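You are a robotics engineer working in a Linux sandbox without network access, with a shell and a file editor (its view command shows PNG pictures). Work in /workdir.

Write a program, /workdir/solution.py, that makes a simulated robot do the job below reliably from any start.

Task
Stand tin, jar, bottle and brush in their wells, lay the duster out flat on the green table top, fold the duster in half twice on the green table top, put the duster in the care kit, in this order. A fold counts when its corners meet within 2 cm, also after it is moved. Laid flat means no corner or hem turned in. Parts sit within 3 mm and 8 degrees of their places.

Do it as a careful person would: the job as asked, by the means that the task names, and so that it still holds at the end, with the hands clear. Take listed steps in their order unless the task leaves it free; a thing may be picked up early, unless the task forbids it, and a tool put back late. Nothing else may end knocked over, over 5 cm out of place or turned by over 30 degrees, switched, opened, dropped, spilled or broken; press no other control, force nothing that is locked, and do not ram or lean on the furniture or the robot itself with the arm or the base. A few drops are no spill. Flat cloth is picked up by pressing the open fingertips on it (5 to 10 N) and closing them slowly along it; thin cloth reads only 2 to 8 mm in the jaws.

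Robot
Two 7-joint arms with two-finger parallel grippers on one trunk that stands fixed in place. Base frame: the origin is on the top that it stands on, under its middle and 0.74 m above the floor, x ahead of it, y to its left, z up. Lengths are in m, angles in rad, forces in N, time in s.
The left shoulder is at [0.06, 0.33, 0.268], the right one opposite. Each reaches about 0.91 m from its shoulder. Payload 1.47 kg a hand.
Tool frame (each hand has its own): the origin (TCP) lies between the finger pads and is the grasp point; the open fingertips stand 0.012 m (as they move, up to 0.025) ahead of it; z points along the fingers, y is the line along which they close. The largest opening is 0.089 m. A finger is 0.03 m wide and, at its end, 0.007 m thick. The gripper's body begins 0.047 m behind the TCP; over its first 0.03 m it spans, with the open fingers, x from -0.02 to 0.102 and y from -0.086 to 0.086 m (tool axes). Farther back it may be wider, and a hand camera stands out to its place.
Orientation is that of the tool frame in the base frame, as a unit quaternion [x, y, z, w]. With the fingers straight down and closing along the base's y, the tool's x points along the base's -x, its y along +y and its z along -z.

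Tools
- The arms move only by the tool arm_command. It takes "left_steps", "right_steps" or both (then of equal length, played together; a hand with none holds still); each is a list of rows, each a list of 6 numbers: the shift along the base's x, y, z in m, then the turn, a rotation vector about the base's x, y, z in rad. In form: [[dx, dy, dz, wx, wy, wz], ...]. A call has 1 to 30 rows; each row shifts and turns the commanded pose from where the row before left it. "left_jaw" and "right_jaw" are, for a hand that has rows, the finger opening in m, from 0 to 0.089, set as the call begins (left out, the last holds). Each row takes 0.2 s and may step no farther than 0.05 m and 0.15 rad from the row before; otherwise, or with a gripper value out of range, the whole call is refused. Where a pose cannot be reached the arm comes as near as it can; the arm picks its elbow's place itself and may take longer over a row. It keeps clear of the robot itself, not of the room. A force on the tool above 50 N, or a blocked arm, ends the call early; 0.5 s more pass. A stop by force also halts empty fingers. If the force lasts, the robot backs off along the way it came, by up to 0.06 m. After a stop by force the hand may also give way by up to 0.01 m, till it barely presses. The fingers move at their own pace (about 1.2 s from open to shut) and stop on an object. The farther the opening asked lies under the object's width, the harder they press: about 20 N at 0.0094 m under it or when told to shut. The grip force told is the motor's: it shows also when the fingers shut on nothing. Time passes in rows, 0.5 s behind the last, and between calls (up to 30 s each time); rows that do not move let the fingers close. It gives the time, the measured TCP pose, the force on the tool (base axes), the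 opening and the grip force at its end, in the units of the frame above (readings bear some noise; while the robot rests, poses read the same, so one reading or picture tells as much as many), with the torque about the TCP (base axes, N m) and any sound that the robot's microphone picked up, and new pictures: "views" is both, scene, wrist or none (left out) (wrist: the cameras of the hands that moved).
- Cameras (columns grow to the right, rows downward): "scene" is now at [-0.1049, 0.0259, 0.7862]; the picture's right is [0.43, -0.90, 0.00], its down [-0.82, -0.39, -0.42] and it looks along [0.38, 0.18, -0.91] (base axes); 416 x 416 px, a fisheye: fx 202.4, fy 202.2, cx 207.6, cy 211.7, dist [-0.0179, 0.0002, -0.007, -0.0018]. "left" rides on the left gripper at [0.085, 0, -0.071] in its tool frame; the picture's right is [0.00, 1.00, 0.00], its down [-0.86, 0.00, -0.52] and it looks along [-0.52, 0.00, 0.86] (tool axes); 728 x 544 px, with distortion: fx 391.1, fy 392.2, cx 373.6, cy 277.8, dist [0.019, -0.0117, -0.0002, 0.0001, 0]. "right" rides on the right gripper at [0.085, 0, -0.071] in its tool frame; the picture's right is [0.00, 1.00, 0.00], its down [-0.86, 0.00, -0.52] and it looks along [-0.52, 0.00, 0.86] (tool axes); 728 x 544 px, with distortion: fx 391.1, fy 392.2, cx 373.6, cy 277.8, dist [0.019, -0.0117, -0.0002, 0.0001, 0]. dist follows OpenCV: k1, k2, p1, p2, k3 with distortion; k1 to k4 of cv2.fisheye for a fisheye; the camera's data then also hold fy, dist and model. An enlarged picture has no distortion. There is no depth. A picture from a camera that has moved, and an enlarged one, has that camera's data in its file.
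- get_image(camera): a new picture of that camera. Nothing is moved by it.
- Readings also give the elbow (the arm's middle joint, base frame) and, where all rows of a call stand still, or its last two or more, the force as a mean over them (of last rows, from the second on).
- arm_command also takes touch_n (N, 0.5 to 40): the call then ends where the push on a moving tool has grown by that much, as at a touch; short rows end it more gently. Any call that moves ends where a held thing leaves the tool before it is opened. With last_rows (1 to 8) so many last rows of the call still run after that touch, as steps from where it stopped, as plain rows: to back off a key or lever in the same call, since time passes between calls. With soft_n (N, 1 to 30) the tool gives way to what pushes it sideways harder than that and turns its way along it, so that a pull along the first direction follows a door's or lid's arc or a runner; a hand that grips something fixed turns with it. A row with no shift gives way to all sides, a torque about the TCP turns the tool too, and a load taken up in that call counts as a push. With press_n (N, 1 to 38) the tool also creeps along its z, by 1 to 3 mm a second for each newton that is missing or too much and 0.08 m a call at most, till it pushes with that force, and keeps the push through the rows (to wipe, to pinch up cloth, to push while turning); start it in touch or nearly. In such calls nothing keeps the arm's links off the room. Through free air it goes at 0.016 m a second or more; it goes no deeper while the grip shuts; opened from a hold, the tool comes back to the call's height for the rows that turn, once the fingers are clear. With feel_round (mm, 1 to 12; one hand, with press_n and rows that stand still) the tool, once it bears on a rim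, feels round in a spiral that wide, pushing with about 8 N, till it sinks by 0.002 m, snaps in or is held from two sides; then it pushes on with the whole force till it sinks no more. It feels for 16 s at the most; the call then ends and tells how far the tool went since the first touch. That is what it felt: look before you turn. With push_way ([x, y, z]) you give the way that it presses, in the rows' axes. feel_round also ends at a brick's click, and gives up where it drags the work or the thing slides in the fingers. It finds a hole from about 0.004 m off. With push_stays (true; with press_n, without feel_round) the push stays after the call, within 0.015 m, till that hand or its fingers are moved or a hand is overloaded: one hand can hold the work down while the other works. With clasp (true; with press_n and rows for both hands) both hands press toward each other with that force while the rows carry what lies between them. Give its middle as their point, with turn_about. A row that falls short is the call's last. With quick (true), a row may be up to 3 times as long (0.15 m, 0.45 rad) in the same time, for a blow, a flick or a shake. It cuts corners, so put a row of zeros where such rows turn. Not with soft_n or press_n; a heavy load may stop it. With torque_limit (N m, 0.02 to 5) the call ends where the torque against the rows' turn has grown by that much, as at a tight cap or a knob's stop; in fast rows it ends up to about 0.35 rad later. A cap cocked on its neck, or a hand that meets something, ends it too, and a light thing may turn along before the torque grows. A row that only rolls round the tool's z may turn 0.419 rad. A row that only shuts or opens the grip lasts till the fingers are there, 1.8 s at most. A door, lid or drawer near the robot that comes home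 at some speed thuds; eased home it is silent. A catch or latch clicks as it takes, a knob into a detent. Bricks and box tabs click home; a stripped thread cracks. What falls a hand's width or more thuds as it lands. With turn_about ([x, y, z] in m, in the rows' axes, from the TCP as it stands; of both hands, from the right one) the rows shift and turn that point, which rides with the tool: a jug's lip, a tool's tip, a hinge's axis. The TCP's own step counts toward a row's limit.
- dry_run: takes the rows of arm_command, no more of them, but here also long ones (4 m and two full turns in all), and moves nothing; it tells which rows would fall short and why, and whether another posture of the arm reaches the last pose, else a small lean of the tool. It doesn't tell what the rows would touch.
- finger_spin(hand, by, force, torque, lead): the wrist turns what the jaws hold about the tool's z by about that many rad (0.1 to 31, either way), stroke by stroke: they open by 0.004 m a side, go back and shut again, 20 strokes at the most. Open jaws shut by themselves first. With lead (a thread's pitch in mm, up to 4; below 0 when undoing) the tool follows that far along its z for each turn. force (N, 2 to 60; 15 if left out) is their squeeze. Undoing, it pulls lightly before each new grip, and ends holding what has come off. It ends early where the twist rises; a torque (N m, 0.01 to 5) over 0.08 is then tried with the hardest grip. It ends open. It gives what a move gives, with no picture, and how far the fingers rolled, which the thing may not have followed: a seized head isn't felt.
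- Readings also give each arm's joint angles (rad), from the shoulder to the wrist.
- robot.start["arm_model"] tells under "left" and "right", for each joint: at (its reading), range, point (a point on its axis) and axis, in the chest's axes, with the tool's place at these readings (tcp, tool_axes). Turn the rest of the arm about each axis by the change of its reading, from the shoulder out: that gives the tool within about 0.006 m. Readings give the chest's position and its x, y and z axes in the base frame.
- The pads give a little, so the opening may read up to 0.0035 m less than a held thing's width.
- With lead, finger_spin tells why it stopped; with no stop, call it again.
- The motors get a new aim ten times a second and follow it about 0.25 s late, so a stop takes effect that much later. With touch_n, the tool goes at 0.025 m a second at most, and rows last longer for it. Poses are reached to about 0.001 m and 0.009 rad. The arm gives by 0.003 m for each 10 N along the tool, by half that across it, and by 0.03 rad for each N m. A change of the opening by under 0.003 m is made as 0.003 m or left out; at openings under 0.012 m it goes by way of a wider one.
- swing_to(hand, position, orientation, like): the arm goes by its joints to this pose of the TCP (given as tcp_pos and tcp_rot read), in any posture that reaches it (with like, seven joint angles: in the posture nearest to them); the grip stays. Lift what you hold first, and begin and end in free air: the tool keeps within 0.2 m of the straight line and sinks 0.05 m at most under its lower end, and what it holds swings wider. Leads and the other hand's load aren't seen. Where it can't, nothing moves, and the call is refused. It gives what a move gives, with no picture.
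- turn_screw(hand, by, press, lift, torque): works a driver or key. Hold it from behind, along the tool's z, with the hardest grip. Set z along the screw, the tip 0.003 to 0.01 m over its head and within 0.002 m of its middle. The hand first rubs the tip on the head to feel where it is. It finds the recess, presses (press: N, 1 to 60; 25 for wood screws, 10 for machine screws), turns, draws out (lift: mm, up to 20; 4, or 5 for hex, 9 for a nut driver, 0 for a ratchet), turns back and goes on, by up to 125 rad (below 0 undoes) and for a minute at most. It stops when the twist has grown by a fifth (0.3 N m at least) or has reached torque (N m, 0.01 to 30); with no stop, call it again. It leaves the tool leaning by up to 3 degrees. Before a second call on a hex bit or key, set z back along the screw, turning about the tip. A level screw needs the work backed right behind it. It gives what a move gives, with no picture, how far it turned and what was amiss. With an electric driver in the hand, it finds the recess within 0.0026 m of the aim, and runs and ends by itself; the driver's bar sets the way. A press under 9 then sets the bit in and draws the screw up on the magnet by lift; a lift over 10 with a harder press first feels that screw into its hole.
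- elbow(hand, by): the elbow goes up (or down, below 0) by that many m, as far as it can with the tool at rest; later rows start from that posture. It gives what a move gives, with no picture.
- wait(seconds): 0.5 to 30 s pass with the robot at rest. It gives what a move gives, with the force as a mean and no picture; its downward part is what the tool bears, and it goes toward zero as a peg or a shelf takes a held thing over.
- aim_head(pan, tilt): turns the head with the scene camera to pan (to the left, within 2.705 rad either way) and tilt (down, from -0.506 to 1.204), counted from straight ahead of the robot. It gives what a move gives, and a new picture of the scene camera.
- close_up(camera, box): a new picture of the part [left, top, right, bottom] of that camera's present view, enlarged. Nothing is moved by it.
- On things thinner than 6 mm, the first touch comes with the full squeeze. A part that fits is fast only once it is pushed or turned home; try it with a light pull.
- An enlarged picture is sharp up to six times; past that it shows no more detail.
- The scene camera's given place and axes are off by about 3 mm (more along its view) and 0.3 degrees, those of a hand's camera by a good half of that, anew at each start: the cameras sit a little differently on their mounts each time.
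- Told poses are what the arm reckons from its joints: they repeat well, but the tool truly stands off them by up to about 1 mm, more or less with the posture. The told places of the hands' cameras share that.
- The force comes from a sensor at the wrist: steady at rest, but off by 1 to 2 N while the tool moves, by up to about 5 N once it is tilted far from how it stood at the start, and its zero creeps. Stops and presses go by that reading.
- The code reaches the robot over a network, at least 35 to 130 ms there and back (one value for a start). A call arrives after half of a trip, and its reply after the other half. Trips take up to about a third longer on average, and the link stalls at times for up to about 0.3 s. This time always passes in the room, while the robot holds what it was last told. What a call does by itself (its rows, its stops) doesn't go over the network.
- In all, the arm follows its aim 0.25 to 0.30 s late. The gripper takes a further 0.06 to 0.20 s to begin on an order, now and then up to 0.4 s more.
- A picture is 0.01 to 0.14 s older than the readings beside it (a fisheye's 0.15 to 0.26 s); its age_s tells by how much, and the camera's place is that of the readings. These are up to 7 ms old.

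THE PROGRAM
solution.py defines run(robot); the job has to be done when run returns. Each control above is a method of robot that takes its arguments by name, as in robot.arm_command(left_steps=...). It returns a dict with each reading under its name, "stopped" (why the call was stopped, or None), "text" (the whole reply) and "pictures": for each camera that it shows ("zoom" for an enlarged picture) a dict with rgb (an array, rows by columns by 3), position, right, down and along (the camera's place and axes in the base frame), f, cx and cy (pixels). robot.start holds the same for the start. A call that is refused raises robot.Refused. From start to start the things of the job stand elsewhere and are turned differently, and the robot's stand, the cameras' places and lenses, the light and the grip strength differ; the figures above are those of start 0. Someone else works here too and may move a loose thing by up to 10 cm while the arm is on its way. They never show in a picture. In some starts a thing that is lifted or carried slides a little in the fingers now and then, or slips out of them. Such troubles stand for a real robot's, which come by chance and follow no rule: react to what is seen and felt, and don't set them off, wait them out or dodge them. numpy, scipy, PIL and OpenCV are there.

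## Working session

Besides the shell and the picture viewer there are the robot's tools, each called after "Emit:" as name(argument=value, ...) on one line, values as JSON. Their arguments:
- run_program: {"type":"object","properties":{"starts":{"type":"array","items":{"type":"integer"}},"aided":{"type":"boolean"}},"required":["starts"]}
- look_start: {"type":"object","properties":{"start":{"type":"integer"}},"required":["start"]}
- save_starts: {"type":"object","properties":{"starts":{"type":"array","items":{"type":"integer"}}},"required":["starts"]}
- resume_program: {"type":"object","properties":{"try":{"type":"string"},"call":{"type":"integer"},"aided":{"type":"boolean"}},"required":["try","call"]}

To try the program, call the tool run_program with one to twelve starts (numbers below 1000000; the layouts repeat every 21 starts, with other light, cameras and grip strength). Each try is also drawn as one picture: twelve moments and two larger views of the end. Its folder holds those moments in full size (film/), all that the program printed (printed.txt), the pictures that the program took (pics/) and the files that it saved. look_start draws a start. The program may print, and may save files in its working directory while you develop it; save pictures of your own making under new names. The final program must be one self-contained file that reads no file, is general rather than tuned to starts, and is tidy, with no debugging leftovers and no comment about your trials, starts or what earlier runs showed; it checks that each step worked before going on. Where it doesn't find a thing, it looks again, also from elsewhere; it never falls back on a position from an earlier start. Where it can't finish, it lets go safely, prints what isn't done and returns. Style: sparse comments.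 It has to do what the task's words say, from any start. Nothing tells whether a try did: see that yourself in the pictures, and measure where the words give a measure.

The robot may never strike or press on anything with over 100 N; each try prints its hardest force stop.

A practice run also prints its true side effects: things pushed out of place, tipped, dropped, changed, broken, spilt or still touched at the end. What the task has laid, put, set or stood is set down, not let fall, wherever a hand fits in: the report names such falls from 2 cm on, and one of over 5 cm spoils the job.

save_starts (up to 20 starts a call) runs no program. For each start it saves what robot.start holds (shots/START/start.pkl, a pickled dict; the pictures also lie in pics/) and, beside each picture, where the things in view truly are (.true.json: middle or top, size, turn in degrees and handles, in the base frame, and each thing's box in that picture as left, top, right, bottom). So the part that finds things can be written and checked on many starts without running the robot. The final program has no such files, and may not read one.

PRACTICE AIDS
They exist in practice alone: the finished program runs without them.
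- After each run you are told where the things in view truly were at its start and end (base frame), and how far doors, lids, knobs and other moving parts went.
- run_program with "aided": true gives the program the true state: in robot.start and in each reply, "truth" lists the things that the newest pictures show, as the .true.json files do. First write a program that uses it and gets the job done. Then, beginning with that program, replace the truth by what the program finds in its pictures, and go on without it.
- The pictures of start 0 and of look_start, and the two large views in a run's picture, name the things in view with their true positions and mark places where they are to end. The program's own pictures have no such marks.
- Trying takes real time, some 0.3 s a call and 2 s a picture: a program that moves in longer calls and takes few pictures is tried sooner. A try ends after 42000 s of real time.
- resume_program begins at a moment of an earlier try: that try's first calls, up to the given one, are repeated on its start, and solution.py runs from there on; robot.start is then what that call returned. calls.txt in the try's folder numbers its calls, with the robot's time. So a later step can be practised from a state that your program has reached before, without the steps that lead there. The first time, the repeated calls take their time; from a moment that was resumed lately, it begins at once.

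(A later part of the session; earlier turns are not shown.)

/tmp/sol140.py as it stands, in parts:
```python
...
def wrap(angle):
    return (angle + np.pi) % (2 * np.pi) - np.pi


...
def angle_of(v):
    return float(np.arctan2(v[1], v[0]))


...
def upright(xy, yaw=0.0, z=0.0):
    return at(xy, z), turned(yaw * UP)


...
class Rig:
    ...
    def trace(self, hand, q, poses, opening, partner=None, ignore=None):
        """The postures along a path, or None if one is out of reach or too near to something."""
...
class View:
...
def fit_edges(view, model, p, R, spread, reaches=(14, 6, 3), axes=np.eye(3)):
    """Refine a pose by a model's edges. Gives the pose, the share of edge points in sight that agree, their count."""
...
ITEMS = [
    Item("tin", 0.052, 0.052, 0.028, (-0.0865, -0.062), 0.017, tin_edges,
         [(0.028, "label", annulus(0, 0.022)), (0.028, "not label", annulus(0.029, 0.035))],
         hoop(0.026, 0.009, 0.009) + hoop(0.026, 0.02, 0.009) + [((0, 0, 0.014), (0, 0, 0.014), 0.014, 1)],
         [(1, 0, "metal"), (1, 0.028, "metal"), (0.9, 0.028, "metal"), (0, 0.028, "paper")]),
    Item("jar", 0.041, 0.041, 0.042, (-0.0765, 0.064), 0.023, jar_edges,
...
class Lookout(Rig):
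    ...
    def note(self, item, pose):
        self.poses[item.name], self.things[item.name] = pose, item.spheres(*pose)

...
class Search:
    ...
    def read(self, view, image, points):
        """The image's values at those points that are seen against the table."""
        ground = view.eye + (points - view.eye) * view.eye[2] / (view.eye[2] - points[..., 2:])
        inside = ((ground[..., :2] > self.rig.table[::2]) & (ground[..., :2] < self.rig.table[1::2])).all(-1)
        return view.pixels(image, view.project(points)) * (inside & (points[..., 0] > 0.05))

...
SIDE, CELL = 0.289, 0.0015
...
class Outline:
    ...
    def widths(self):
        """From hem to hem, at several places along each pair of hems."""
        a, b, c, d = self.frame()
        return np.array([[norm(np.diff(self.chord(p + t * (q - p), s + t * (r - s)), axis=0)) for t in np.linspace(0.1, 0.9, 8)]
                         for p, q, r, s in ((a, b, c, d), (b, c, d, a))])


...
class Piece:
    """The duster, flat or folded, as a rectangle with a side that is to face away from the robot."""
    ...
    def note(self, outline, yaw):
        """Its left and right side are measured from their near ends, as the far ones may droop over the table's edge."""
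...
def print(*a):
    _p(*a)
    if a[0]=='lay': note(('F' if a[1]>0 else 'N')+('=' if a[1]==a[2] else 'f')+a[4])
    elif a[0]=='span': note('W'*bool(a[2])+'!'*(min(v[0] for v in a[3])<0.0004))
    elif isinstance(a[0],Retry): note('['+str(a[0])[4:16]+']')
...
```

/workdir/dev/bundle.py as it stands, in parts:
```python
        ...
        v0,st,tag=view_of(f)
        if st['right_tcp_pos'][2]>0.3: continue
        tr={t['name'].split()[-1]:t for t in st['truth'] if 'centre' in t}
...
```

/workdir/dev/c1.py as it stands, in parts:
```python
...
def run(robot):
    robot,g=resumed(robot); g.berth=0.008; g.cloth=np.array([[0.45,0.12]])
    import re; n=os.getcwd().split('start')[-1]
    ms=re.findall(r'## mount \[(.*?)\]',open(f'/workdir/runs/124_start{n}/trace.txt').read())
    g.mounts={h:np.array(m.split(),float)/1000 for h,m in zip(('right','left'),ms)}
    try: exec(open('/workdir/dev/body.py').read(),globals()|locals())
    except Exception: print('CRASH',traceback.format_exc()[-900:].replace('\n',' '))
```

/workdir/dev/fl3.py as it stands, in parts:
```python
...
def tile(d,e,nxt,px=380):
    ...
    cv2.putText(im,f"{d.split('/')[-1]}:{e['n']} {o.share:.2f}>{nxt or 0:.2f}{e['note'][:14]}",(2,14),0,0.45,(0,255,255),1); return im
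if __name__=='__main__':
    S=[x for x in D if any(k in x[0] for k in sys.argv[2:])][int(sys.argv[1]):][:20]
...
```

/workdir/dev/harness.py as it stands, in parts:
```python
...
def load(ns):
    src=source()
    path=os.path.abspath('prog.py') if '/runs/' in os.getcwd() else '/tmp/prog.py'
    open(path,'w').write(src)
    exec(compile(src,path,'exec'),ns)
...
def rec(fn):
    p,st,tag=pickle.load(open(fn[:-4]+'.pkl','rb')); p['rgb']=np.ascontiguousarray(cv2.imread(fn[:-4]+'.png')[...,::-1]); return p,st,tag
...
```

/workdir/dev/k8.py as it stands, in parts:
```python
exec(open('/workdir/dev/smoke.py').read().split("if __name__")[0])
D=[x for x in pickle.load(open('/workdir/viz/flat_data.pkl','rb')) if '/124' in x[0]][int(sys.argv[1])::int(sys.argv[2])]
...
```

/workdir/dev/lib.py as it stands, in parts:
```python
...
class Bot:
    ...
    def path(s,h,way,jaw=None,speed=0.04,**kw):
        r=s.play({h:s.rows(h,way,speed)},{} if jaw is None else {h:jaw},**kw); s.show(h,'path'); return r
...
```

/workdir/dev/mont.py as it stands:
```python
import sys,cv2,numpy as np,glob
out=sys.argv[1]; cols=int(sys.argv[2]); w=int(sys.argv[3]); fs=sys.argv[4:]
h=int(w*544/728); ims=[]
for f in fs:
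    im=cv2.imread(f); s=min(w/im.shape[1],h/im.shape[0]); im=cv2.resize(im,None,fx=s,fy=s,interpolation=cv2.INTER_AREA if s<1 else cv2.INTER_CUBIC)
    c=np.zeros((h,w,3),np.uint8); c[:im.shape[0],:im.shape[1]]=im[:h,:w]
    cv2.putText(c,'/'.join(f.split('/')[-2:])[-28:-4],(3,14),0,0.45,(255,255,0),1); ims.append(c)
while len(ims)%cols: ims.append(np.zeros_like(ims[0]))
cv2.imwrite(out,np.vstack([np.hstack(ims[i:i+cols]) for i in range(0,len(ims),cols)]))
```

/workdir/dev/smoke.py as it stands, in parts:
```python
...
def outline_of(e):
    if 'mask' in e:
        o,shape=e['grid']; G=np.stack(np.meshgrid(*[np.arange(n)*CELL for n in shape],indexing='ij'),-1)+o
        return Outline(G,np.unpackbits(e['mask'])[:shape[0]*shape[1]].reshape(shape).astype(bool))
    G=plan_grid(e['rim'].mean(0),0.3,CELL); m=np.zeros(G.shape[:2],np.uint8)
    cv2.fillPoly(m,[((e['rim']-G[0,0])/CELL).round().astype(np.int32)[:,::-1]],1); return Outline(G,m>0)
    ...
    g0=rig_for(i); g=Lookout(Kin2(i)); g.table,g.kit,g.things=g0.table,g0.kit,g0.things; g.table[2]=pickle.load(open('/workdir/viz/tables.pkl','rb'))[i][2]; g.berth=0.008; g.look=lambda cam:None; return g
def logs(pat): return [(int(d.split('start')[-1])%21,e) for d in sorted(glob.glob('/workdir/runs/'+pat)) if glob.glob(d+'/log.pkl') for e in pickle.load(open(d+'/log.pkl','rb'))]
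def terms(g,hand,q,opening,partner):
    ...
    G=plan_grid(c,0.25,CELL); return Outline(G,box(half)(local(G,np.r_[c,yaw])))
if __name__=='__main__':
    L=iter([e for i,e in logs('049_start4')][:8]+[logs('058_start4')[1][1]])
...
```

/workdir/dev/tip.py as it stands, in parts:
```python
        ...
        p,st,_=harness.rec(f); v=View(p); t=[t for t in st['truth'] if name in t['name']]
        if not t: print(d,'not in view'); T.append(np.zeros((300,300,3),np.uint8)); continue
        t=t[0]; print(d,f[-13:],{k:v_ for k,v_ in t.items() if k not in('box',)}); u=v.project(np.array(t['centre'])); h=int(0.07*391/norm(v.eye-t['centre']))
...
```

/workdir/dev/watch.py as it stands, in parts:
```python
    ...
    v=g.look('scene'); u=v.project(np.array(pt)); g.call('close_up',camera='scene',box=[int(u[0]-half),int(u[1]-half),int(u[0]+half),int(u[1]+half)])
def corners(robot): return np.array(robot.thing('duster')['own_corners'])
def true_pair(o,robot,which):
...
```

```bash
cd /workdir && cat > dev/be.py <<'E'
exec(open('/workdir/dev/smoke.py').read().split("if __name__")[0])
import re
for n,a,b in ((168,742,815),(172,705,770),(174,371,440),(175,696,765),(177,1009,1087),(178,916,999),(173,428,500)):
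    d=f'/workdir/runs/140_start{n}'; L=pickle.load(open(d+'/log.pkl','rb')); P=None; print(n)
    for e in L:
        if a<=e['n']<=b:
            o=outline_of(e)
            if P is None: P=Piece(None,o,-np.pi/2*(n==173))
            else: P.note(o,0.0)
            ends=P.middles+P.ways*0.289/2; C=np.array(e['truth']['own_corners']); C=C[np.argsort(-C[:,0])]; C=np.r_[C[:2][np.argsort(-C[:2,1])],C[2:][np.argsort(-C[2:,1])]]
            print('  ',e['n'],'jut',((ends[:,0]-0.5995)*1000).round(),'y',round(ends[:,1].mean()*1000),'yaw',round(wrap(angle_of(ends[0]-ends[1])-np.pi/2),3),'ways',[round(angle_of(w),3) for w in P.ways],str((C*1000).round().astype(int).tolist()).replace(' ',''))
E
python dev/be.py
```

```text
168
   742 jut [-30. -20.] y 134 yaw 0.033 ways [0.006, 0.015] [[572,276,1],[577,-9,1],[280,275,9],[294,-16,1]]
   754 jut [22.  3.] y 95 yaw -0.066 ways [-0.067, -0.1] [[616,240,-11],[604,-49,-3],[333,259,9],[318,-24,1]]
   766 jut [27. 12.] y 90 yaw -0.052 ways [-0.056, -0.095] [[617,236,-13],[605,-52,-12],[338,251,9],[327,-31,1]]
   776 jut [28. 14.] y 90 yaw -0.049 ways [-0.055, -0.088] [[616,237,-13],[607,-51,-13],[337,251,9],[327,-31,1]]
   788 jut [29. 14.] y 92 yaw -0.05 ways [-0.051, -0.083] [[616,237,-13],[607,-50,-13],[337,251,9],[328,-32,1]]
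   798 jut [27. 15.] y 92 yaw -0.044 ways [-0.053, -0.083] [[616,237,-12],[607,-50,-13],[337,251,9],[328,-32,1]]
   808 jut [26. 15.] y 92 yaw -0.041 ways [-0.053, -0.081] [[616,237,-11],[607,-49,-13],[336,251,9],[328,-32,1]]
   810 jut [28. 14.] y 92 yaw -0.049 ways [-0.05, -0.08] [[616,237,-11],[607,-49,-13],[336,251,9],[328,-32,1]]
172
   705 jut [-30. -21.] y 141 yaw 0.032 ways [0.033, 0.069] [[571,283,2],[579,1,1],[282,271,1],[294,-17,5]]
   717 jut [21.  5.] y 89 yaw -0.056 ways [-0.055, -0.041] [[619,233,-8],[589,-38,1],[333,247,1],[320,-39,6]]
   727 jut [25. 10.] y 88 yaw -0.049 ways [-0.036, -0.027] [[619,231,-10],[596,-41,1],[336,241,1],[326,-45,6]]
   737 jut [24. 11.] y 87 yaw -0.043 ways [-0.04, -0.03] [[619,230,-9],[597,-41,1],[337,241,1],[327,-46,6]]
   749 jut [26. 12.] y 87 yaw -0.048 ways [-0.038, -0.021] [[618,231,-6],[598,-42,1],[337,240,1],[327,-47,5]]
   759 jut [25. 11.] y 87 yaw -0.05 ways [-0.038, -0.02] [[619,230,-8],[598,-42,1],[337,240,1],[327,-47,6]]
   769 jut [25. 12.] y 85 yaw -0.045 ways [-0.04, -0.032] [[620,229,-10],[598,-43,1],[338,239,1],[327,-47,6]]
174
   371 jut [-27. -24.] y 132 yaw 0.007 ways [0.038, 0.022] [[572,276,6],[570,-9,1],[286,257,6],[286,-14,11]]
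   381 jut [20.  9.] y 102 yaw -0.035 ways [0.001, -0.034] [[622,246,-3],[604,-42,-1],[331,243,6],[321,-31,11]]
   392 jut [26. 19.] y 101 yaw -0.025 ways [0.022, -0.011] [[623,245,-10],[605,-41,-14],[336,236,6],[331,-38,11]]
   404 jut [26. 18.] y 99 yaw -0.028 ways [0.018, -0.012] [[623,243,-13],[605,-42,-14],[337,235,6],[331,-40,11]]
   421 jut [26. 19.] y 99 yaw -0.024 ways [0.016, -0.01] [[623,243,-13],[604,-43,-14],[337,235,6],[331,-40,11]]
   433 jut [26. 20.] y 99 yaw -0.018 ways [0.018, -0.01] [[623,242,-16],[604,-43,-15],[337,235,6],[332,-40,11]]
175
   696 jut [-30. -22.] y 132 yaw 0.026 ways [0.036, -0.013] [[569,270,1],[573,-14,8],[281,272,9],[301,-16,1]]
   707 jut [18.  2.] y 120 yaw -0.056 ways [-0.005, -0.056] [[611,259,-11],[607,-28,7],[329,274,10],[323,-13,1]]
   719 jut [26. 13.] y 117 yaw -0.046 ways [0.011, -0.055] [[611,256,-15],[620,-30,6],[336,268,10],[334,-17,1]]
   729 jut [26. 14.] y 117 yaw -0.042 ways [0.018, -0.051] [[611,256,-16],[623,-29,4],[336,267,10],[336,-19,1]]
   741 jut [26. 14.] y 118 yaw -0.042 ways [0.018, -0.048] [[611,256,-17],[623,-29,4],[337,267,10],[337,-19,1]]
   753 jut [28. 17.] y 116 yaw -0.039 ways [0.02, -0.046] [[609,253,-19],[625,-30,2],[338,265,10],[339,-20,1]]
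   763 jut [28. 18.] y 116 yaw -0.034 ways [0.017, -0.046] [[609,253,-19],[625,-30,2],[338,265,10],[339,-20,1]]
   765 jut [27. 17.] y 116 yaw -0.034 ways [0.019, -0.046] [[609,253,-19],[625,-30,2],[338,265,10],[339,-20,1]]
177
   1009 jut [-46.  13.] y 169 yaw 0.207 ways [0.172, 0.187] [[554,296,3],[606,26,4],[270,257,5],[333,-18,18]]
   1021 jut [20.  7.] y 100 yaw -0.046 ways [-0.084, -0.073] [[611,230,-14],[601,-46,6],[335,263,5],[325,-18,17]]
   1035 jut [29.  7.] y 92 yaw -0.076 ways [-0.094, -0.095] [[603,223,-25],[608,-53,-1],[343,259,6],[328,-20,18]]
   1049 jut [30. 10.] y 90 yaw -0.069 ways [-0.094, -0.092] [[604,224,-26],[610,-54,-4],[345,257,6],[331,-22,19]]
   1063 jut [31. 13.] y 93 yaw -0.064 ways [-0.083, -0.083] [[604,226,-26],[611,-52,-8],[346,256,6],[333,-23,19]]
   1075 jut [32. 13.] y 91 yaw -0.067 ways [-0.083, -0.081] [[604,226,-26],[611,-52,-9],[347,256,6],[333,-23,19]]
   1085 jut [32. 13.] y 91 yaw -0.065 ways [-0.082, -0.083] [[604,225,-26],[612,-52,-8],[347,256,6],[333,-23,19]]
178
   916 jut [ -7. -26.] y 117 yaw -0.064 ways [-0.121, -0.133] [[594,261,4],[572,-25,8],[306,293,1],[288,9,2]]
   929 jut [26.  3.] y 93 yaw -0.079 ways [-0.093, -0.112] [[614,241,-6],[611,-50,5],[336,260,1],[319,-22,3]]
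   943 jut [30. 11.] y 90 yaw -0.066 ways [-0.082, -0.106] [[614,239,-7],[616,-51,-7],[339,255,1],[325,-27,3]]
   957 jut [30. 11.] y 92 yaw -0.064 ways [-0.078, -0.098] [[614,239,-7],[617,-50,-7],[339,255,1],[326,-28,3]]
   971 jut [32. 13.] y 90 yaw -0.065 ways [-0.08, -0.1] [[613,238,-7],[618,-51,-8],[340,254,1],[327,-29,3]]
   984 jut [32. 13.] y 91 yaw -0.063 ways [-0.072, -0.094] [[613,239,-7],[619,-50,-8],[341,253,1],[328,-30,3]]
   998 jut [31. 13.] y 90 yaw -0.064 ways [-0.075, -0.098] [[613,238,-7],[619,-51,-8],[341,253,1],[328,-30,3]]
173
   428 jut [-131. -275.] y 42 yaw -1.526 ways [-1.54, -1.583] [[331,332,1],[330,325,16],[324,36,1],[324,34,3]]
   439 jut [31. 19.] y 158 yaw -0.079 ways [-0.016, -0.037] [[621,87,-9],[614,87,-15],[325,98,1],[333,97,17]]
   449 jut [10. 21.] y 160 yaw 0.075 ways [0.068, 0.031] [[624,89,-7],[616,89,-15],[335,80,17],[326,80,1]]
   459 jut [28. 21.] y 162 yaw -0.043 ways [0.01, -0.023] [[620,89,-7],[613,89,-13],[335,97,16],[328,97,1]]
   469 jut [26. 17.] y 161 yaw -0.06 ways [0.033, 0.001] [[621,89,-3],[615,88,-11],[322,89,1],[330,88,17]]
   479 jut [ 3. 19.] y 159 yaw 0.112 ways [0.101, 0.067] [[624,88,-4],[617,87,-14],[334,69,17],[326,69,1]]
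   489 jut [31. 22.] y 160 yaw -0.057 ways [0.001, -0.034] [[620,88,-10],[613,88,-15],[329,98,1],[336,97,16]]
   494 jut [32. 22.] y 161 yaw -0.066 ways [0.002, -0.032] [[620,88,-10],[613,88,-15],[329,98,1],[336,97,16]]
```

```bash
cd /workdir && grep -v '^      q' runs/140_start187/trace.txt | grep -n -B12 -m2 'brush is not between' | cut -c1-210
```

```text
130-[94 t=138.3 162s] arm_command {} R n=1 p=[0.2921, -0.2284, 0.1561] F=[0.1, 0.0, 0.2] o=0.0375/0.0
131-[95 t=None 163s] get_image {'camera': 'right'}
132-## seated bottle True
133-[96 t=141.9 165s] arm_command {} R n=13 p=[0.3297, -0.1999, 0.4199] F=[-0.4, -0.2, 0.3] o=0.0375/0.1
134-[97 t=None 166s] get_image {'camera': 'right'}
135-[98 t=146.7 174s] swing_to {} R n=0 p=[0.2547, -0.3514, 0.17] F=[-0.3, -1.6, 1.2] o=0.0375/0.1
136-[99 t=147.7 175s] arm_command {'right_jaw': 0.056} R n=2 p=[0.254, -0.3508, 0.1137] F=[-0.7, -1.5, 1.1] o=0.0555/0.1
137-[100 t=None 176s] get_image {'camera': 'right'}
138-[101 t=149.0 176s] arm_command {} R n=2 p=[0.2541, -0.3527, 0.0736] F=[0.0, -1.8, 0.7] o=0.0555/0.0
139-[102 t=151.1 178s] arm_command {'touch_n': 5} R n=7 p=[0.2534, -0.3525, 0.0388] F=[-0.5, -1.7, 1.3] o=0.0555/0.0
140-[103 t=None 178s] get_image {'camera': 'right'}
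141-[104 t=152.7 179s] arm_command {} R n=4 p=[0.2542, -0.3518, 0.1133] F=[-0.4, -1.4, 0.8] o=0.0555/0.1
142:## the brush is not between the fingers
143-[105 t=156.6 182s] arm_command {} R n=16 p=[0.3309, -0.2008, 0.4205] F=[0.1, 0.0, 0.3] o=0.0555/0.0
144-[106 t=None 183s] get_image {'camera': 'right'}
145-[107 t=162.1 190s] arm_command {'right_jaw': 0.056} R n=16 p=[0.2543, -0.351, 0.1145] F=[-0.4, -1.6, 1.2] o=0.0555/0.1
146-[108 t=None 190s] get_image {'camera': 'right'}
147-[109 t=163.5 192s] arm_command {} R n=2 p=[0.2539, -0.3512, 0.0732] F=[-0.4, -1.4, 1.4] o=0.0555/0.0
148-[110 t=165.5 193s] arm_command {'touch_n': 5} R n=7 p=[0.2539, -0.3515, 0.0388] F=[-0.5, -1.3, 1.0] o=0.0555/0.1
149-[111 t=None 194s] get_image {'camera': 'right'}
150-[112 t=167.1 195s] arm_command {} R n=4 p=[0.2544, -0.351, 0.1139] F=[-0.2, -1.5, 0.9] o=0.0555/0.0
151:## the brush is not between the fingers
```

```bash
cd /workdir && cat > dev/be2.py <<'E'
exec(open('/workdir/dev/smoke.py').read().split("if __name__")[0])
import re
mm=lambda v:str((np.array(v)*1000).round().astype(int).tolist()).replace(' ','')
for d in sorted(glob.glob('/workdir/runs/'+sys.argv[1]+'_*')):
    L=pickle.load(open(d+'/log.pkl','rb')) if os.path.exists(d+'/log.pkl') else []; T=open(d+'/trace.txt').read().split('\n')
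    for k,e in enumerate(L):
        if e.get('stage')=='flat': o=outline_of(e); P=Piece(None,o,0.0); side=np.median(o.widths()); C0=np.array(e['truth']['own_corners'])
        if e.get('stage')=='strip':
            b=[x for x in L[:k] if x['area']>0.85*SIDE**2][-1]; P.note(outline_of(b),0.0); C=np.array(b['truth']['own_corners']); A=np.array(e['truth']['own_corners']); edge=0.5995 if b['table'][1]>0.57 else 0.5495
            I=np.argsort(-C[:,0]); I=np.r_[I[:2][np.argsort(-C[I[:2],1])],I[2:][np.argsort(-C[I[2:],1])]]
            ops=[re.findall(r'o=([\d.]+)/',l) for l in T if l.startswith('[') and b['n']<int(l[1:].split()[0])<e['n'] and ' L n=' in l and ' R n=' in l]
            print(d[-3:],b['n'],e['n'],'len',mm(P.lengths[:,0]),mm(side),'jut',mm((P.middles+P.ways*side/2)[:,0]-edge),'far',mm((C[I[:2]]-[edge,0,0])[:,::2]),'z0',mm(C0[I,2]),'err',mm(A[I[:2]]-A[I[2:]]),' '.join('/'.join(f'{float(v)*1000:.1f}' for v in o) for o in ops[1:-1]))
E
python dev/be2.py 140; grep -v '^      q' runs/140_start176/trace.txt | awk '/^\[536 /,/^\[560 /' | cut -c1-230
```

```text
168 347 376 len [281,288] 286 jut [24,13] far [[15,1],[20,-7]] z0 [4,1,1,1] err [[23,5,2],[-6,-2,5]] 1.6/1.6 1.6/1.6 1.6/1.6
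168 946 974 len [291,285] 288 jut [26,15] far [[14,-10],[8,-13]] z0 [1,1,9,1] err [[33,-45,0],[99,10,17]] 1.6/0.8 1.6/0.0 1.6/0.0
169 584 609 len [279,281] 282 jut [18,16] far [[22,-3],[21,-1]] z0 [11,1,16,6] err [[3,1,1],[6,-4,-5]] 1.5/1.5 1.5/1.5 1.5/1.5
171 332 356 len [286,286] 287 jut [25,18] far [[24,-5],[11,12]] z0 [1,13,1,2] err [[0,7,6],[11,4,7]] 1.6/1.6 1.6/1.6 1.6/1.6
171 966 996 len [280,294] 287 jut [20,16] far [[21,7],[20,-5]] z0 [6,7,1,6] err [[-1,1,1],[7,-1,2]] 1.6/1.6 1.6/1.6 1.6/1.6
173 400 428 len [277,289] 289 jut [17,15] far [[13,-6],[19,2]] z0 [1,6,1,1] err [[-1,-7,15],[0,-2,2]] 1.6/1.6 1.6/1.6 1.6/1.6
174 531 554 len [288,285] 284 jut [25,19] far [[20,-21],[11,-15]] z0 [6,1,6,11] err [[-14,-2,-3],[25,-3,16]] 1.7/2.1 1.7/2.1 1.7/2.1
174 1049 1076 len [283,285] 283 jut [23,15] far [[16,-18],[10,-6]] z0 [1,1,5,1] err [[8,8,7],[11,10,13]] 1.7/1.7 1.7/1.7 1.7/1.7
175 870 895 len [278,293] 287 jut [16,17] far [[18,-5],[10,-8]] z0 [7,1,1,7] err [[-1,-6,3],[18,1,10]] 1.5/1.5 1.5/1.5 1.5/1.5
176 533 560 len [279,289] 287 jut [19,18] far [[8,7],[10,-14]] z0 [10,6,8,1] err [[44,-29,-2],[91,-1,8]] 1.6/1.6 1.6/0.0 1.6/0.0
177 466 492 len [290,288] 289 jut [19,16] far [[13,-3],[16,-3]] z0 [1,11,1,1] err [[12,-1,3],[0,3,1]] 1.6/1.6 1.6/1.6 1.6/1.6
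178 412 443 len [281,294] 285 jut [19,13] far [[18,-2],[13,-5]] z0 [1,1,10,21] err [[9,-1,6],[3,-6,3]] 1.5/1.5 1.5/1.5 1.5/1.5
[536 t=958.9 2195s] arm_command {} L n=22 p=[0.5655, 0.3164, 0.1702] F=[0.6, 1.0, -0.6] o=0.0889/0.1
[537 t=963.4 2198s] arm_command {'right_jaw': 0.088} R n=11 p=[0.5678, -0.0817, 0.1712] F=[0.1, -0.2, 0.1] o=0.0877/0.1
[538 t=965.2 2200s] arm_command {'left_jaw': 0.088, 'right_jaw': 0.088} L n=4 p=[0.5653, 0.3166, 0.0767] F=[1.3, 0.6, -0.2] o=0.0889/0.0 R n=4 p=[0.566, 0.0386, 0.0808] F=[-0.1, -0.4, -0.1] o=0.0877/0.0
[539 t=None 2201s] get_image {'camera': 'left'}
      cloth [[0.559, 0.042, -0.014], [0.557, 0.299, 0.007], [0.286, 0.33, 0.008], [0.28, 0.046, 0.001]] open 0.94 top 0.011 {}
[540 t=971.9 2205s] arm_command {'touch_n': 10} R n=8 p=[0.5664, 0.0808, -0.006] F=[-0.1, -0.7, -0.1] o=0.0877/0.1
[541 t=973.5 2207s] arm_command {} R n=5 p=[0.5664, 0.0791, 0.0361] F=[0.3, -0.3, -0.2] o=0.0877/0.1
[542 t=974.7 2209s] arm_command {'right_jaw': 0.045} R n=3 p=[0.5688, 0.0581, 0.032] F=[0.2, -0.2, -0.3] o=0.0445/0.1
[543 t=975.9 2212s] arm_command {'right_jaw': 0.006} R n=3 p=[0.5711, 0.0432, 0.0219] F=[0.0, -0.3, -0.1] o=0.0051/0.1
[544 t=977.1 2215s] arm_command {'right_jaw': 0.0} R n=1 p=[0.571, 0.0432, 0.0219] F=[-0.1, -0.1, 0.3] o=0.0016/28.2
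[545 t=982.6 2229s] arm_command {'touch_n': 10} L n=7 p=[0.5655, 0.2747, -0.0022] F=[0.9, 0.9, -0.1] o=0.0889/0.0
[546 t=984.0 2232s] arm_command {} L n=4 p=[0.5666, 0.2754, 0.0341] F=[0.7, 0.9, -0.2] o=0.0889/0.1
[547 t=985.3 2236s] arm_command {'left_jaw': 0.045} L n=3 p=[0.569, 0.298, 0.0309] F=[0.8, 0.6, -0.2] o=0.0452/0.0
[548 t=986.5 2239s] arm_command {'left_jaw': 0.006} L n=3 p=[0.5703, 0.3132, 0.0227] F=[0.8, 0.8, 0.1] o=0.0066/0.1
[549 t=987.7 2243s] arm_command {'left_jaw': 0.0} L n=1 p=[0.5704, 0.3132, 0.0226] F=[1.1, 1.0, -0.1] o=0.0016/27.6
[550 t=988.9 2246s] arm_command {} L n=3 p=[0.5693, 0.3153, 0.0303] F=[1.0, 0.7, -0.2] o=0.0016/27.6 R n=3 p=[0.5691, 0.0427, 0.0285] F=[0.1, -0.2, -0.4] o=0.0016/27.8
[551 t=993.5 2261s] arm_command {} L n=30 p=[0.4863, 0.3084, 0.1291] F=[1.2, 0.7, -0.3] o=0.0016/27.8 R n=30 p=[0.4857, 0.0516, 0.1231] F=[-0.1, -0.4, -0.2] o=0.0/21.4
      > stopped in row 20 (right hand): the held thing left the tool; the commanded pose is now the measured one
[552 t=998.9 2279s] arm_command {} L n=23 p=[0.2863, 0.3202, 0.0321] F=[1.7, 0.4, 1.2] o=0.0016/27.6 R n=23 p=[0.2842, 0.0551, 0.0324] F=[-0.3, -0.2, 0.1] o=0.0/21.4
[553 t=1001.1 2283s] arm_command {'left_jaw': 0.022, 'right_jaw': 0.022} L n=8 p=[0.3026, 0.3423, 0.1174] F=[0.9, 1.0, 0.1] o=0.0215/0.0 R n=8 p=[0.2897, 0.029, 0.1176] F=[-0.1, -0.3, -0.2] o=0.0218/0.0
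[554 t=1006.5 2287s] arm_command {} R n=24 p=[0.3312, -0.3854, 0.3313] F=[-0.2, -0.1, -0.3] o=0.0218/0.0
[555 t=1008.2 2288s] arm_command {'left_jaw': 0.089} L n=5 p=[0.3024, 0.2954, 0.1864] F=[0.9, 1.0, 0.1] o=0.0889/0.0
[556 t=1009.2 2289s] elbow {'by': 0.0285} L n=0 p=[0.3025, 0.2955, 0.1861] F=[1.0, 0.7, 0.1] o=0.0889/0.0
[557 t=1010.0 2290s] arm_command {} L n=1 p=[0.3026, 0.2795, 0.2011] F=[0.8, 0.7, 0.0] o=0.0889/0.0
[558 t=1011.0 2290s] elbow {'by': 0.0244} L n=0 p=[0.3027, 0.2799, 0.2011] F=[1.0, 0.7, 0.1] o=0.0889/0.2
[559 t=1012.8 2292s] arm_command {} L n=6 p=[0.3038, 0.1854, 0.2946] F=[0.6, 1.0, -0.1] o=0.0889/0.1
[560 t=None 2292s] get_image {'camera': 'left'}
```

```bash
cd /workdir && R=runs/140_start187/rec; python dev/mont.py viz/m.png 3 640 $R/097_right.png $R/100_right.png $R/103_right.png; grep -n "not between the fingers" -B42 -A12 src/60_items.py | sed -n 1,110p
```

```text
28-        grasp = grasp_pose(item, pose, yaw, pitch)
29-        for q in rig.postures(hand, *grasp, item.width + spare, ignore=item.name):
30-            if rig.trace(hand, q, line(grasp, hover_over(item, grasp)), item.width + spare, ignore=item.name):
31-                room = min(rig.room(hand, q, item.width + spare + 0.01, ignore=item.name), 0.004)
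32-                cost = 0.001 * abs(wrap(yaw - bearing)) + 0.008 * hidden(rig, item, grasp) + rig.chance.uniform(0, 0.001)
33-                found.append((room + 0.5 * spare - cost, yaw, item.width + spare))
34-                break
35-    return [way[1:] for way in sorted(found, reverse=True)]
36-
37-
38-def follow_item(rig, item, hand, pose):
39-    p, R, share, _ = fit_edges(rig.look(hand), item.edges, *pose, [0.004, 0.004, 0.004, 0.005, 0.005, 0.05])
40-    return (p, R) if share > 0.45 else None
41-
42-
43-def take(rig, item, hand, yaw, pitch, jaw):
44-    """Close the fingers on the item; gives its pose in the tool's frame."""
45-    def reachable(q):
46-        return rig.trace(hand, q, line(hover, grasp), jaw, ignore=item.name) is not None
47-
48-    grasp = grasp_pose(item, rig.poses[item.name], yaw, pitch)
49-    hover = hover_over(item, grasp)
50-    if not rig.travel(hand, *hover, jaw, reachable):
51-        return None
52-    before, view = rig.poses[item.name], rig.look(hand)
53-    pose = rig.find(view, item, plan_grid(before[0][:2], 0.15, 0.002))
54-    if pose is None:
55-        raise Retry(f"the {item.name} is not where it was")
56-    turn = 0.0 if item.round else wrap(2 * (angle_of(pose[1][:, 0]) - yaw)) / 2
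57-    if norm(pose[0] - before[0]) > 0.015 or abs(turn) > 0.2:
58-        raise Retry(f"the {item.name} has moved")
59-    rig.note(item, pose)
60-    grasp = grasp_pose(item, pose, yaw + turn, pitch)
61-    over = grasp[0] + (item.height - item.tip + 0.02) * UP
62-    rig.move(hand, over, grasp[1])
63-    stopped = rig.move(hand, *grasp, step=0.005, touch_n=5)["stopped"]
64-    if not stopped and not rig.arrived(hand, *grasp, 0.003):
65-        rig.move(hand, *hover, step=0.02)
66-        return None
67-    seen = follow_item(rig, item, hand, pose) or hidden(rig, item, grasp) and pose
68-    if stopped or not seen or abs((seen[0] - rig.pose(hand)[0]) @ grasp[1][:, 1]) > 0.007:
69-        rig.move(hand, *hover, step=0.02)
70:        raise Retry(f"the {item.name} is not between the fingers")
71-    rig.set_jaws({hand: item.width - 0.01})
72-    if not holds(rig, item, hand):
73-        let_go(rig, item, hand, 0.02)
74-        raise Retry(f"the {item.name} is not gripped squarely")
75-    seen = follow_item(rig, item, hand, seen) or seen
76-    rig.forget(item)
77-    return compose(inverse(rig.pose(hand)), seen)
78-
79-
80-def holds(rig, item, hand):
81-    return -0.004 < rig.opening(hand) - item.width < 0.002 and rig.state[hand + "_finger_force"] > 5
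82-
--
267-    return [way[1:] for way in sorted(found, key=lambda way: way[0])]
268-
269-
270-def turning_path(rig, item, hand, q, start, grip):
271-    """A way from a tool pose that lifts the held item and turns it upright over a free spot, or None."""
272-    others = obstacles(rig, item)
273-    for goal in free_poses(rig, item, grip, hand, (start[0][:2] + ROOMY) / 2):
274-        for rise, long_way in itertools.product((0.022, 0.046), (False, True)):
275-            top = start[0] + rise * UP, start[1]
276-            turn = line(top, (goal[0] + rise * UP, goal[1]), step=0.02, turn=0.1, long_way=long_way)
277-            load = np.vstack([item.spheres(*compose(pose, grip)) for pose in turn])
278-            if gap(load, others) > 0.004 and (load[:, 2] - load[:, 3] - rig.ground(load)).min() > 0.007:
279-                path = line(start, top, step=0.01) + turn
280-                if rig.trace(hand, q, path + line(path[-1], goal, step=0.02), item.width + 0.004, ignore=item.name):
281-                    return path
282-    return None
283-
284-
285-def turn_up(rig, item, hand, pose, grasp, search):
286-    """Take a toppled item with the tool at this pose and stand it up. False if the hand cannot."""
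287-    def suits(q):
288-        postures = rig.trace(hand, q, line(hover, grasp, step=0.01), jaw, ignore=item.name)
289-        return bool(postures and rig.trace(hand, postures[-1], path, item.width + 0.004, ignore=item.name))
290-
291-    jaw, hover, grip = min(item.width + 0.018, 0.089), (grasp[0] + 0.075 * UP, grasp[1]), compose(inverse(grasp), pose)
292-    posture = next(rig.postures(hand, *grasp, jaw, ignore=item.name), None)
293-    path = posture is not None and turning_path(rig, item, hand, posture, grasp, grip)
294-    if not path or not rig.travel(hand, *hover, jaw, suits):
295-        return False
296-    shift = search.confirm(rig.look(hand))
297-    if shift is None:
298-        raise Retry(f"the {item.name} has moved")
299-    rig.move(hand, grasp[0] + shift + 0.05 * UP)
300-    if rig.move(hand, grasp[0] + shift, step=0.005, touch_n=4)["stopped"]:
301-        rig.shift(hand, 0.0015 * UP)
302-    if rig.pose(hand)[0][2] < grasp[0][2] + 0.007:
303-        rig.set_jaws({hand: item.width - 0.01})
304-    rig.forget(item)
305-    if holds(rig, item, hand):
306-        rig.glide({hand: path})
307-    if not holds(rig, item, hand):
308-        let_go(rig, item, hand, 0.014)
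309:        raise Retry(f"the {item.name} is not between the fingers")
310-    set_down(rig, item, hand, grip)
311-    return True
312-
313-
314-def mend(rig, item):
315-    """Look for the item however it lies, and stand it up if it has toppled. False if it had not."""
316-    search = Search(rig, item, [rig.outlook(*outlook) for outlook in OUTLOOKS])
317-    if search.pose is None:
318-        raise Retry(f"the {item.name} is not in sight")
319-    rig.note(item, search.pose)
320-    print('err search', (search.pose[0] * 1000).round(), search.pose[1][:, 2].round(2))
```

View /workdir/viz/m.png

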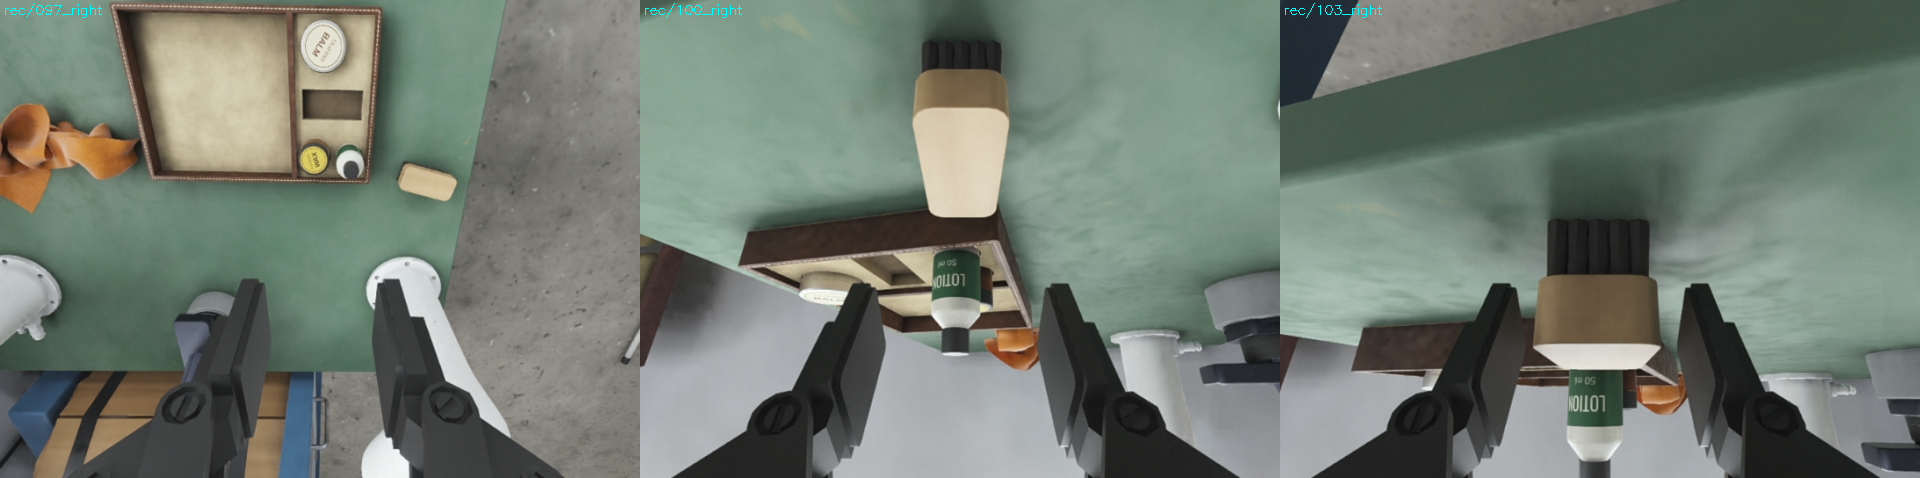

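```bash
cd /workdir && cat > /tmp/b.py <<'E'
exec(open('/workdir/dev/smoke.py').read().split("if __name__")[0])
import re
for n,name in ((187,'brush'),(171,'jar'),(173,'tin')):
    d=f'/workdir/runs/140_start{n}'; T=open(d+'/trace.txt').read(); m=np.array(re.findall(r'## mount \[(.*?)\]',T)[0].split(),float)/1000
    pre=T[:T.index(f'## the {name} is not between')]; k=int(re.findall(r'\[(\d+) t=None[^\n]*get_image',pre)[-1]); print([l[:200] for l in pre.split('\n')[-8:] if 'touch' in l])
    p,st,_=harness.rec(f'{d}/rec/{k:03d}_right.png'); it=[i for i in ITEMS if i.name==name][0]; t=[t for t in st['truth'] if name in t['name']]
    if not t: print('not in view'); continue
    t=t[0]; pose=upright(np.array(t['centre'][:2]),np.radians(t['yaw']+90)); r=fit_edges(View(p,m),it.edges,*pose,[0.004,0.004,0.004,0.005,0.005,0.05]); print(n,k,t['centre'],st['right_tcp_pos'],r[0],r[2:])
E
python /tmp/b.py; sed -n 1,27p src/60_items.py; sed -n 330,366p src/60_items.py; grep -v '^      q' runs/140_start176/trace.txt | grep -A12 -m1 'no way to take the brush' | cut -c1-150;  grep '^## ' runs/140_start176/trace.txt | sed -n 1,45p | cut -c1-100 | tail -22
```

```text
["[102 t=151.1 178s] arm_command {'touch_n': 5} R n=7 p=[0.2534, -0.3525, 0.0388] F=[-0.5, -1.7, 1.3] o=0.0555/0.0"]
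187 103 [0.258, -0.338, 0.018] [0.2534, -0.3525, 0.0388] [ 0.2547 -0.3403  0.0017] (0.2871287128712871, 29)
["[42 t=66.6 81s] arm_command {'touch_n': 5} R n=8 p=[0.2549, -0.3833, 0.0458] F=[0.0, -0.1, -0.2] o=0.0628/0.0"]
171 43 [0.308, -0.377, 0.021] [0.2549, -0.3833, 0.0458] [ 0.309  -0.3782  0.0001] (0.7727272727272727, 68)
["[13 t=34.2 42s] arm_command {'touch_n': 5} R n=7 p=[0.2132, 0.0242, 0.0396] F=[0.3, 0.4, 0.4] o=0.074/0.1"]
173 14 [0.141, 0.043, 0.014] [0.2132, 0.0242, 0.0396] [ 0.1398  0.0431 -0.0004] (0.65, 39)
# ---------------------------------------------------------------- standing the items in their wells

ROOMY = np.array([0.32, -0.04])


def grasp_pose(item, pose, yaw, pitch):
    R = down(yaw, pitch)
    tip = pose[0] + max(item.tip - 0.004 * abs(pitch), 0.016) * UP
    return tip - tip_length(item.width) * R[:, 2], R


def hover_over(item, grasp):
    return grasp[0] + max(0.075, item.height + 0.005) * UP, grasp[1]


def hidden(rig, item, grasp):
    """Whether another thing stands between the hand's camera and the item."""
    sight_line = beads((grasp[0] + grasp[1] @ LENS, rig.poses[item.name][0] + item.height * UP, 0.012, 8))
    return any(gap(sight_line, spheres) < 0 for name, spheres in rig.things.items() if name != item.name)


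def grasps(rig, item, hand, pitch):
    """Ways (yaw, opening) to take the item at this pitch, the roomiest first."""
    pose, found = rig.poses[item.name], []
    bearing = rig.arms[hand].bearing(pose[0])
    yaws = bearing + np.arange(-7, 8) * 0.3 if item.round else angle_of(pose[1][:, 0]) + np.array([0, np.pi])
    for yaw, spare in itertools.product(yaws, (0.022, 0.012)):
def stand_once(rig, item, wary):
    missing = rig.survey([item])
    if "kit" in missing:
        raise Retry("the kit is not in sight")
    if (missing or wary) and mend(rig, item):
        return False
    if norm(local(rig.poses[item.name][0], rig.kit) - item.well) < 0.006:
        over = placed(item.well + [0.03, 0], rig.kit)
        if seated(rig, item, rig.outlook("right", at(over, 0.17), down(rig.arms["right"].bearing(over)))):
            return True
    if "right" not in rig.mounts:
        rig.calibrate("right", placed(INSERT / 2, rig.kit))
    hand, pitch, grip = pick(rig, item)
    try:
        for _ in range(3 if hand == "right" and abs(pitch) < 0.25 else 0):
            if not carry(rig, item, hand, grip, well_poses(rig, item, grip, hand)):
                break
            if insert(rig, item, hand, grip):
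                let_go(rig, item, hand, 0.004)
                return seated(rig, item, rig.look(hand))
    finally:
        if holds(rig, item, hand):
            carry(rig, item, hand, grip, free_poses(rig, item, grip, hand, rig.pose(hand)[0]))
            set_down(rig, item, hand, grip)
    return False


def stand(rig, item):
    for attempt in range(12):
        try:
            if stand_once(rig, item, wary=attempt > 0 and attempt % 2 == 0):
                return
        except Retry as trouble:
            print(trouble)
    raise GiveUp(f"the {item.name} is not in its well")


## no way to take the brush
[79 t=112.4 149s] arm_command {} R n=6 p=[0.3299, -0.1997, 0.4206] F=[0.3, -0.2, -0.1] o=0.0374/0.1
[80 t=None 150s] get_image {'camera': 'right'}
[81 t=115.2 153s] arm_command {} R n=6 p=[0.3303, -0.3858, 0.3294] F=[-0.1, 0.0, 0.0] o=0.0374/0.2
## no way to take the brush
[82 t=117.4 155s] arm_command {} R n=6 p=[0.3302, -0.2, 0.4205] F=[-0.1, -0.2, -0.3] o=0.0374/0.1
[83 t=None 155s] get_image {'camera': 'right'}
## mend n= 83
[84 t=119.0 157s] arm_command {} R n=1 p=[0.3301, -0.2, 0.4205] F=[0.0, 0.1, 0.0] o=0.0374/0.1
[85 t=None 158s] get_image {'camera': 'right'}
[86 t=121.6 160s] swing_to {} R n=0 p=[0.3699, -0.1998, 0.3598] F=[0.2, 0.0, -0.1] o=0.0374/0.1
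[87 t=122.4 161s] arm_command {} R n=1 p=[0.3701, -0.1998, 0.3596] F=[0.2, 0.0, -0.2] o=0.0374/0.0
[88 t=None 161s] get_image {'camera': 'right'}
## took bottle right 1.3 0.0 0.056
##    share 0.9 57 [ 0.  -0.  57.7] err 
## bottle err [ 0.61  0.65 38.38] lean 0.0077 -1.282
##    share 0.92 58 [-0.  -0.  57.7] err 
## bottle err [-0.53  0.27 33.28] lean 0.0059 -1.281
##    share 0.9 57 [ 0.1 -0.2 57.7] err 
## bottle err [-0.5   0.05 28.8 ] lean 0.0053 -1.281
##    share 0.92 57 [-0.2  0.  57.8] err 
## bottle err [ 0.14 -0.14 26.6 ] lean 0.0104 -1.283
## depth 0.0117 [0.1 0.4 0.2]
## seated bottle True
## no way to take the brush
## no way to take the brush
## mend n= 83
## err search [  60. -123.    4.] [ 0.18 -0.02  0.98]
## no way to take the brush
## no way to take the brush
## mend n= 106
## err search [  60. -124.    3.] [ 0.19 -0.02  0.98]
## no way to take the brush
## took brush left 4.6 0.0 0.056
## mend n= 150
```

```bash
cd /workdir && grep -n "^def pick" -A32 src/60_items.py; grep '^## ' runs/140_start176/trace.txt | sed -n 45,56p | cut -c1-100; sed -n 319,329p src/60_items.py
```

```text
236:def pick(rig, item):
237-    for hand, pitches in (("right", (0.0, -0.15, -0.3, -0.45, -0.6, 0.2)), ("left", (0.0, 0.25, -0.25, 0.5))):
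238-        if hand == "left":
239-            rig.park("right")
240-        for pitch in pitches:
241-            for yaw, jaw in grasps(rig, item, hand, pitch)[:3]:
242-                taken = take(rig, item, hand, yaw, pitch, jaw)
243-                if taken:
244-                    print('took', item.name, hand, round(yaw, 2), pitch, round(jaw, 3))
245-                    return hand, pitch, taken
246-    raise Retry(f"no way to take the {item.name}")
247-
248-
249-def turning_grasps(item, pose, quarters):
250-    """Ways (item, its pose, tool pose) to take a toppled item and turn it till it is so many quarter turns from upright.
251-    The item is given in the frame that is upright then, and with its width between the fingers."""
252-    roll, tip = angle_of(perp(pose[1][2, :2])), turned([quarters * np.pi / 2, 0, 0])
253-    R, height = turned((roll if item.round else np.pi * round(roll / np.pi)) * UP) @ tip, (item.height, item.width)[quarters % 2]
254-    change = item.middle - height / 2 * R[:, 2], R
255-    pose, found = compose(pose, change), []
256-    for turn, pitch in itertools.product(np.arange(0, 6.2, np.pi / (8 if item.round else 2)), np.arange(-0.6, 1.1, 0.2)):
257-        across, held = pose[1] @ at(heading(turn), 0.0), copy.copy(item)
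258-        held.width, held.beads = item.length if abs(np.cos(turn)) > 0.5 else item.width, item.spheres(*inverse(change))
259-        yaw = angle_of(perp(across[:2]))
260-        R = turned(-across[2] * at(heading(yaw), 0.0)) @ down(yaw, pitch)
261-        last = np.arctan2(pose[1][:, 2] @ R[:, 0], -pose[1][:, 2] @ R[:, 2])
262-        if abs(across[2]) < 0.35 and -0.8 < last < 1.4:
263-            tips = pose[0] + np.clip(height / 2 + 0.007 * abs(last), 0.018, 0.038) * pose[1][:, 2] + 0.008 * R[:, 2]
264-            tips[2] = max(tips[2], 0.004 + 0.015 * abs(R[2, 0]))
265-            cost = 3 * abs(across[2]) + sum(v * v * (1 if v > 0 else 3) for v in (pitch, last))
266-            found.append((cost, held, pose, (tips - tip_length(held.width) * R[:, 2], R)))
267-    return [way[1:] for way in sorted(found, key=lambda way: way[0])]
268-
## mend n= 150
## err search [141. -81.   2.] [ 0.   -0.04  1.  ]
## took brush right 1.72 0.0 0.056
##    share 1.0 47 [-1.1  0.5 45.6] err 
## brush err [-0.1  -0.77 37.8 ] lean 0.0018 0.001
##    share 1.0 47 [-0.8  0.1 46. ] err 
## brush err [ 0.34 -0.31 32.77] lean 0.0053 0.001
##    share 0.98 46 [-0.7  0.3 46. ] err 
## brush err [ 0.24 -0.88 29.3 ] lean 0.0082 -0.0
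##    share 1.0 47 [-0.2  0.4 46.2] err 
## brush err [-0.22 -0.03 26.62] lean 0.0045 0.002
## depth 0.0118 [0.1 0.2 0.3]
    rig.note(item, search.pose)
    print('err search', (search.pose[0] * 1000).round(), search.pose[1][:, 2].round(2))
    if search.pose[1][2, 2] > 0.97:
        return False
    for quarters, hand in itertools.product(range(3), HANDS[::-1]):
        rig.park(other(hand))
        if any(turn_up(rig, held, hand, pose, grasp, search) for held, pose, grasp in turning_grasps(item, search.pose, quarters)):
            return True
    raise Retry(f"no way to stand the {item.name} up")
```

```bash
cd /workdir && cat > dev/fl7.py <<'E'
exec(open('/workdir/dev/fl3.py').read().replace("if __name__=='__main__':","if 0:"))
T=[]
for a in sys.argv[1:]:
    n,lo,hi=a.split(':'); d=glob.glob(f'/workdir/runs/1[4-9]*_start{n}')[-1]
    T+=[tile(d,e,0,320) for e in pickle.load(open(d+'/log.pkl','rb')) if int(lo)<=e['n']<=int(hi)]
T=T[:24]; T+=[T[0]*0]*(-len(T)%6)
cv2.imwrite('/workdir/viz/m.png',np.vstack([np.hstack(T[i:i+6]) for i in range(0,len(T),6)]))
E
python dev/fl7.py 173:640:800 185:640:830 171:660:800
```

```text
(no output)
```

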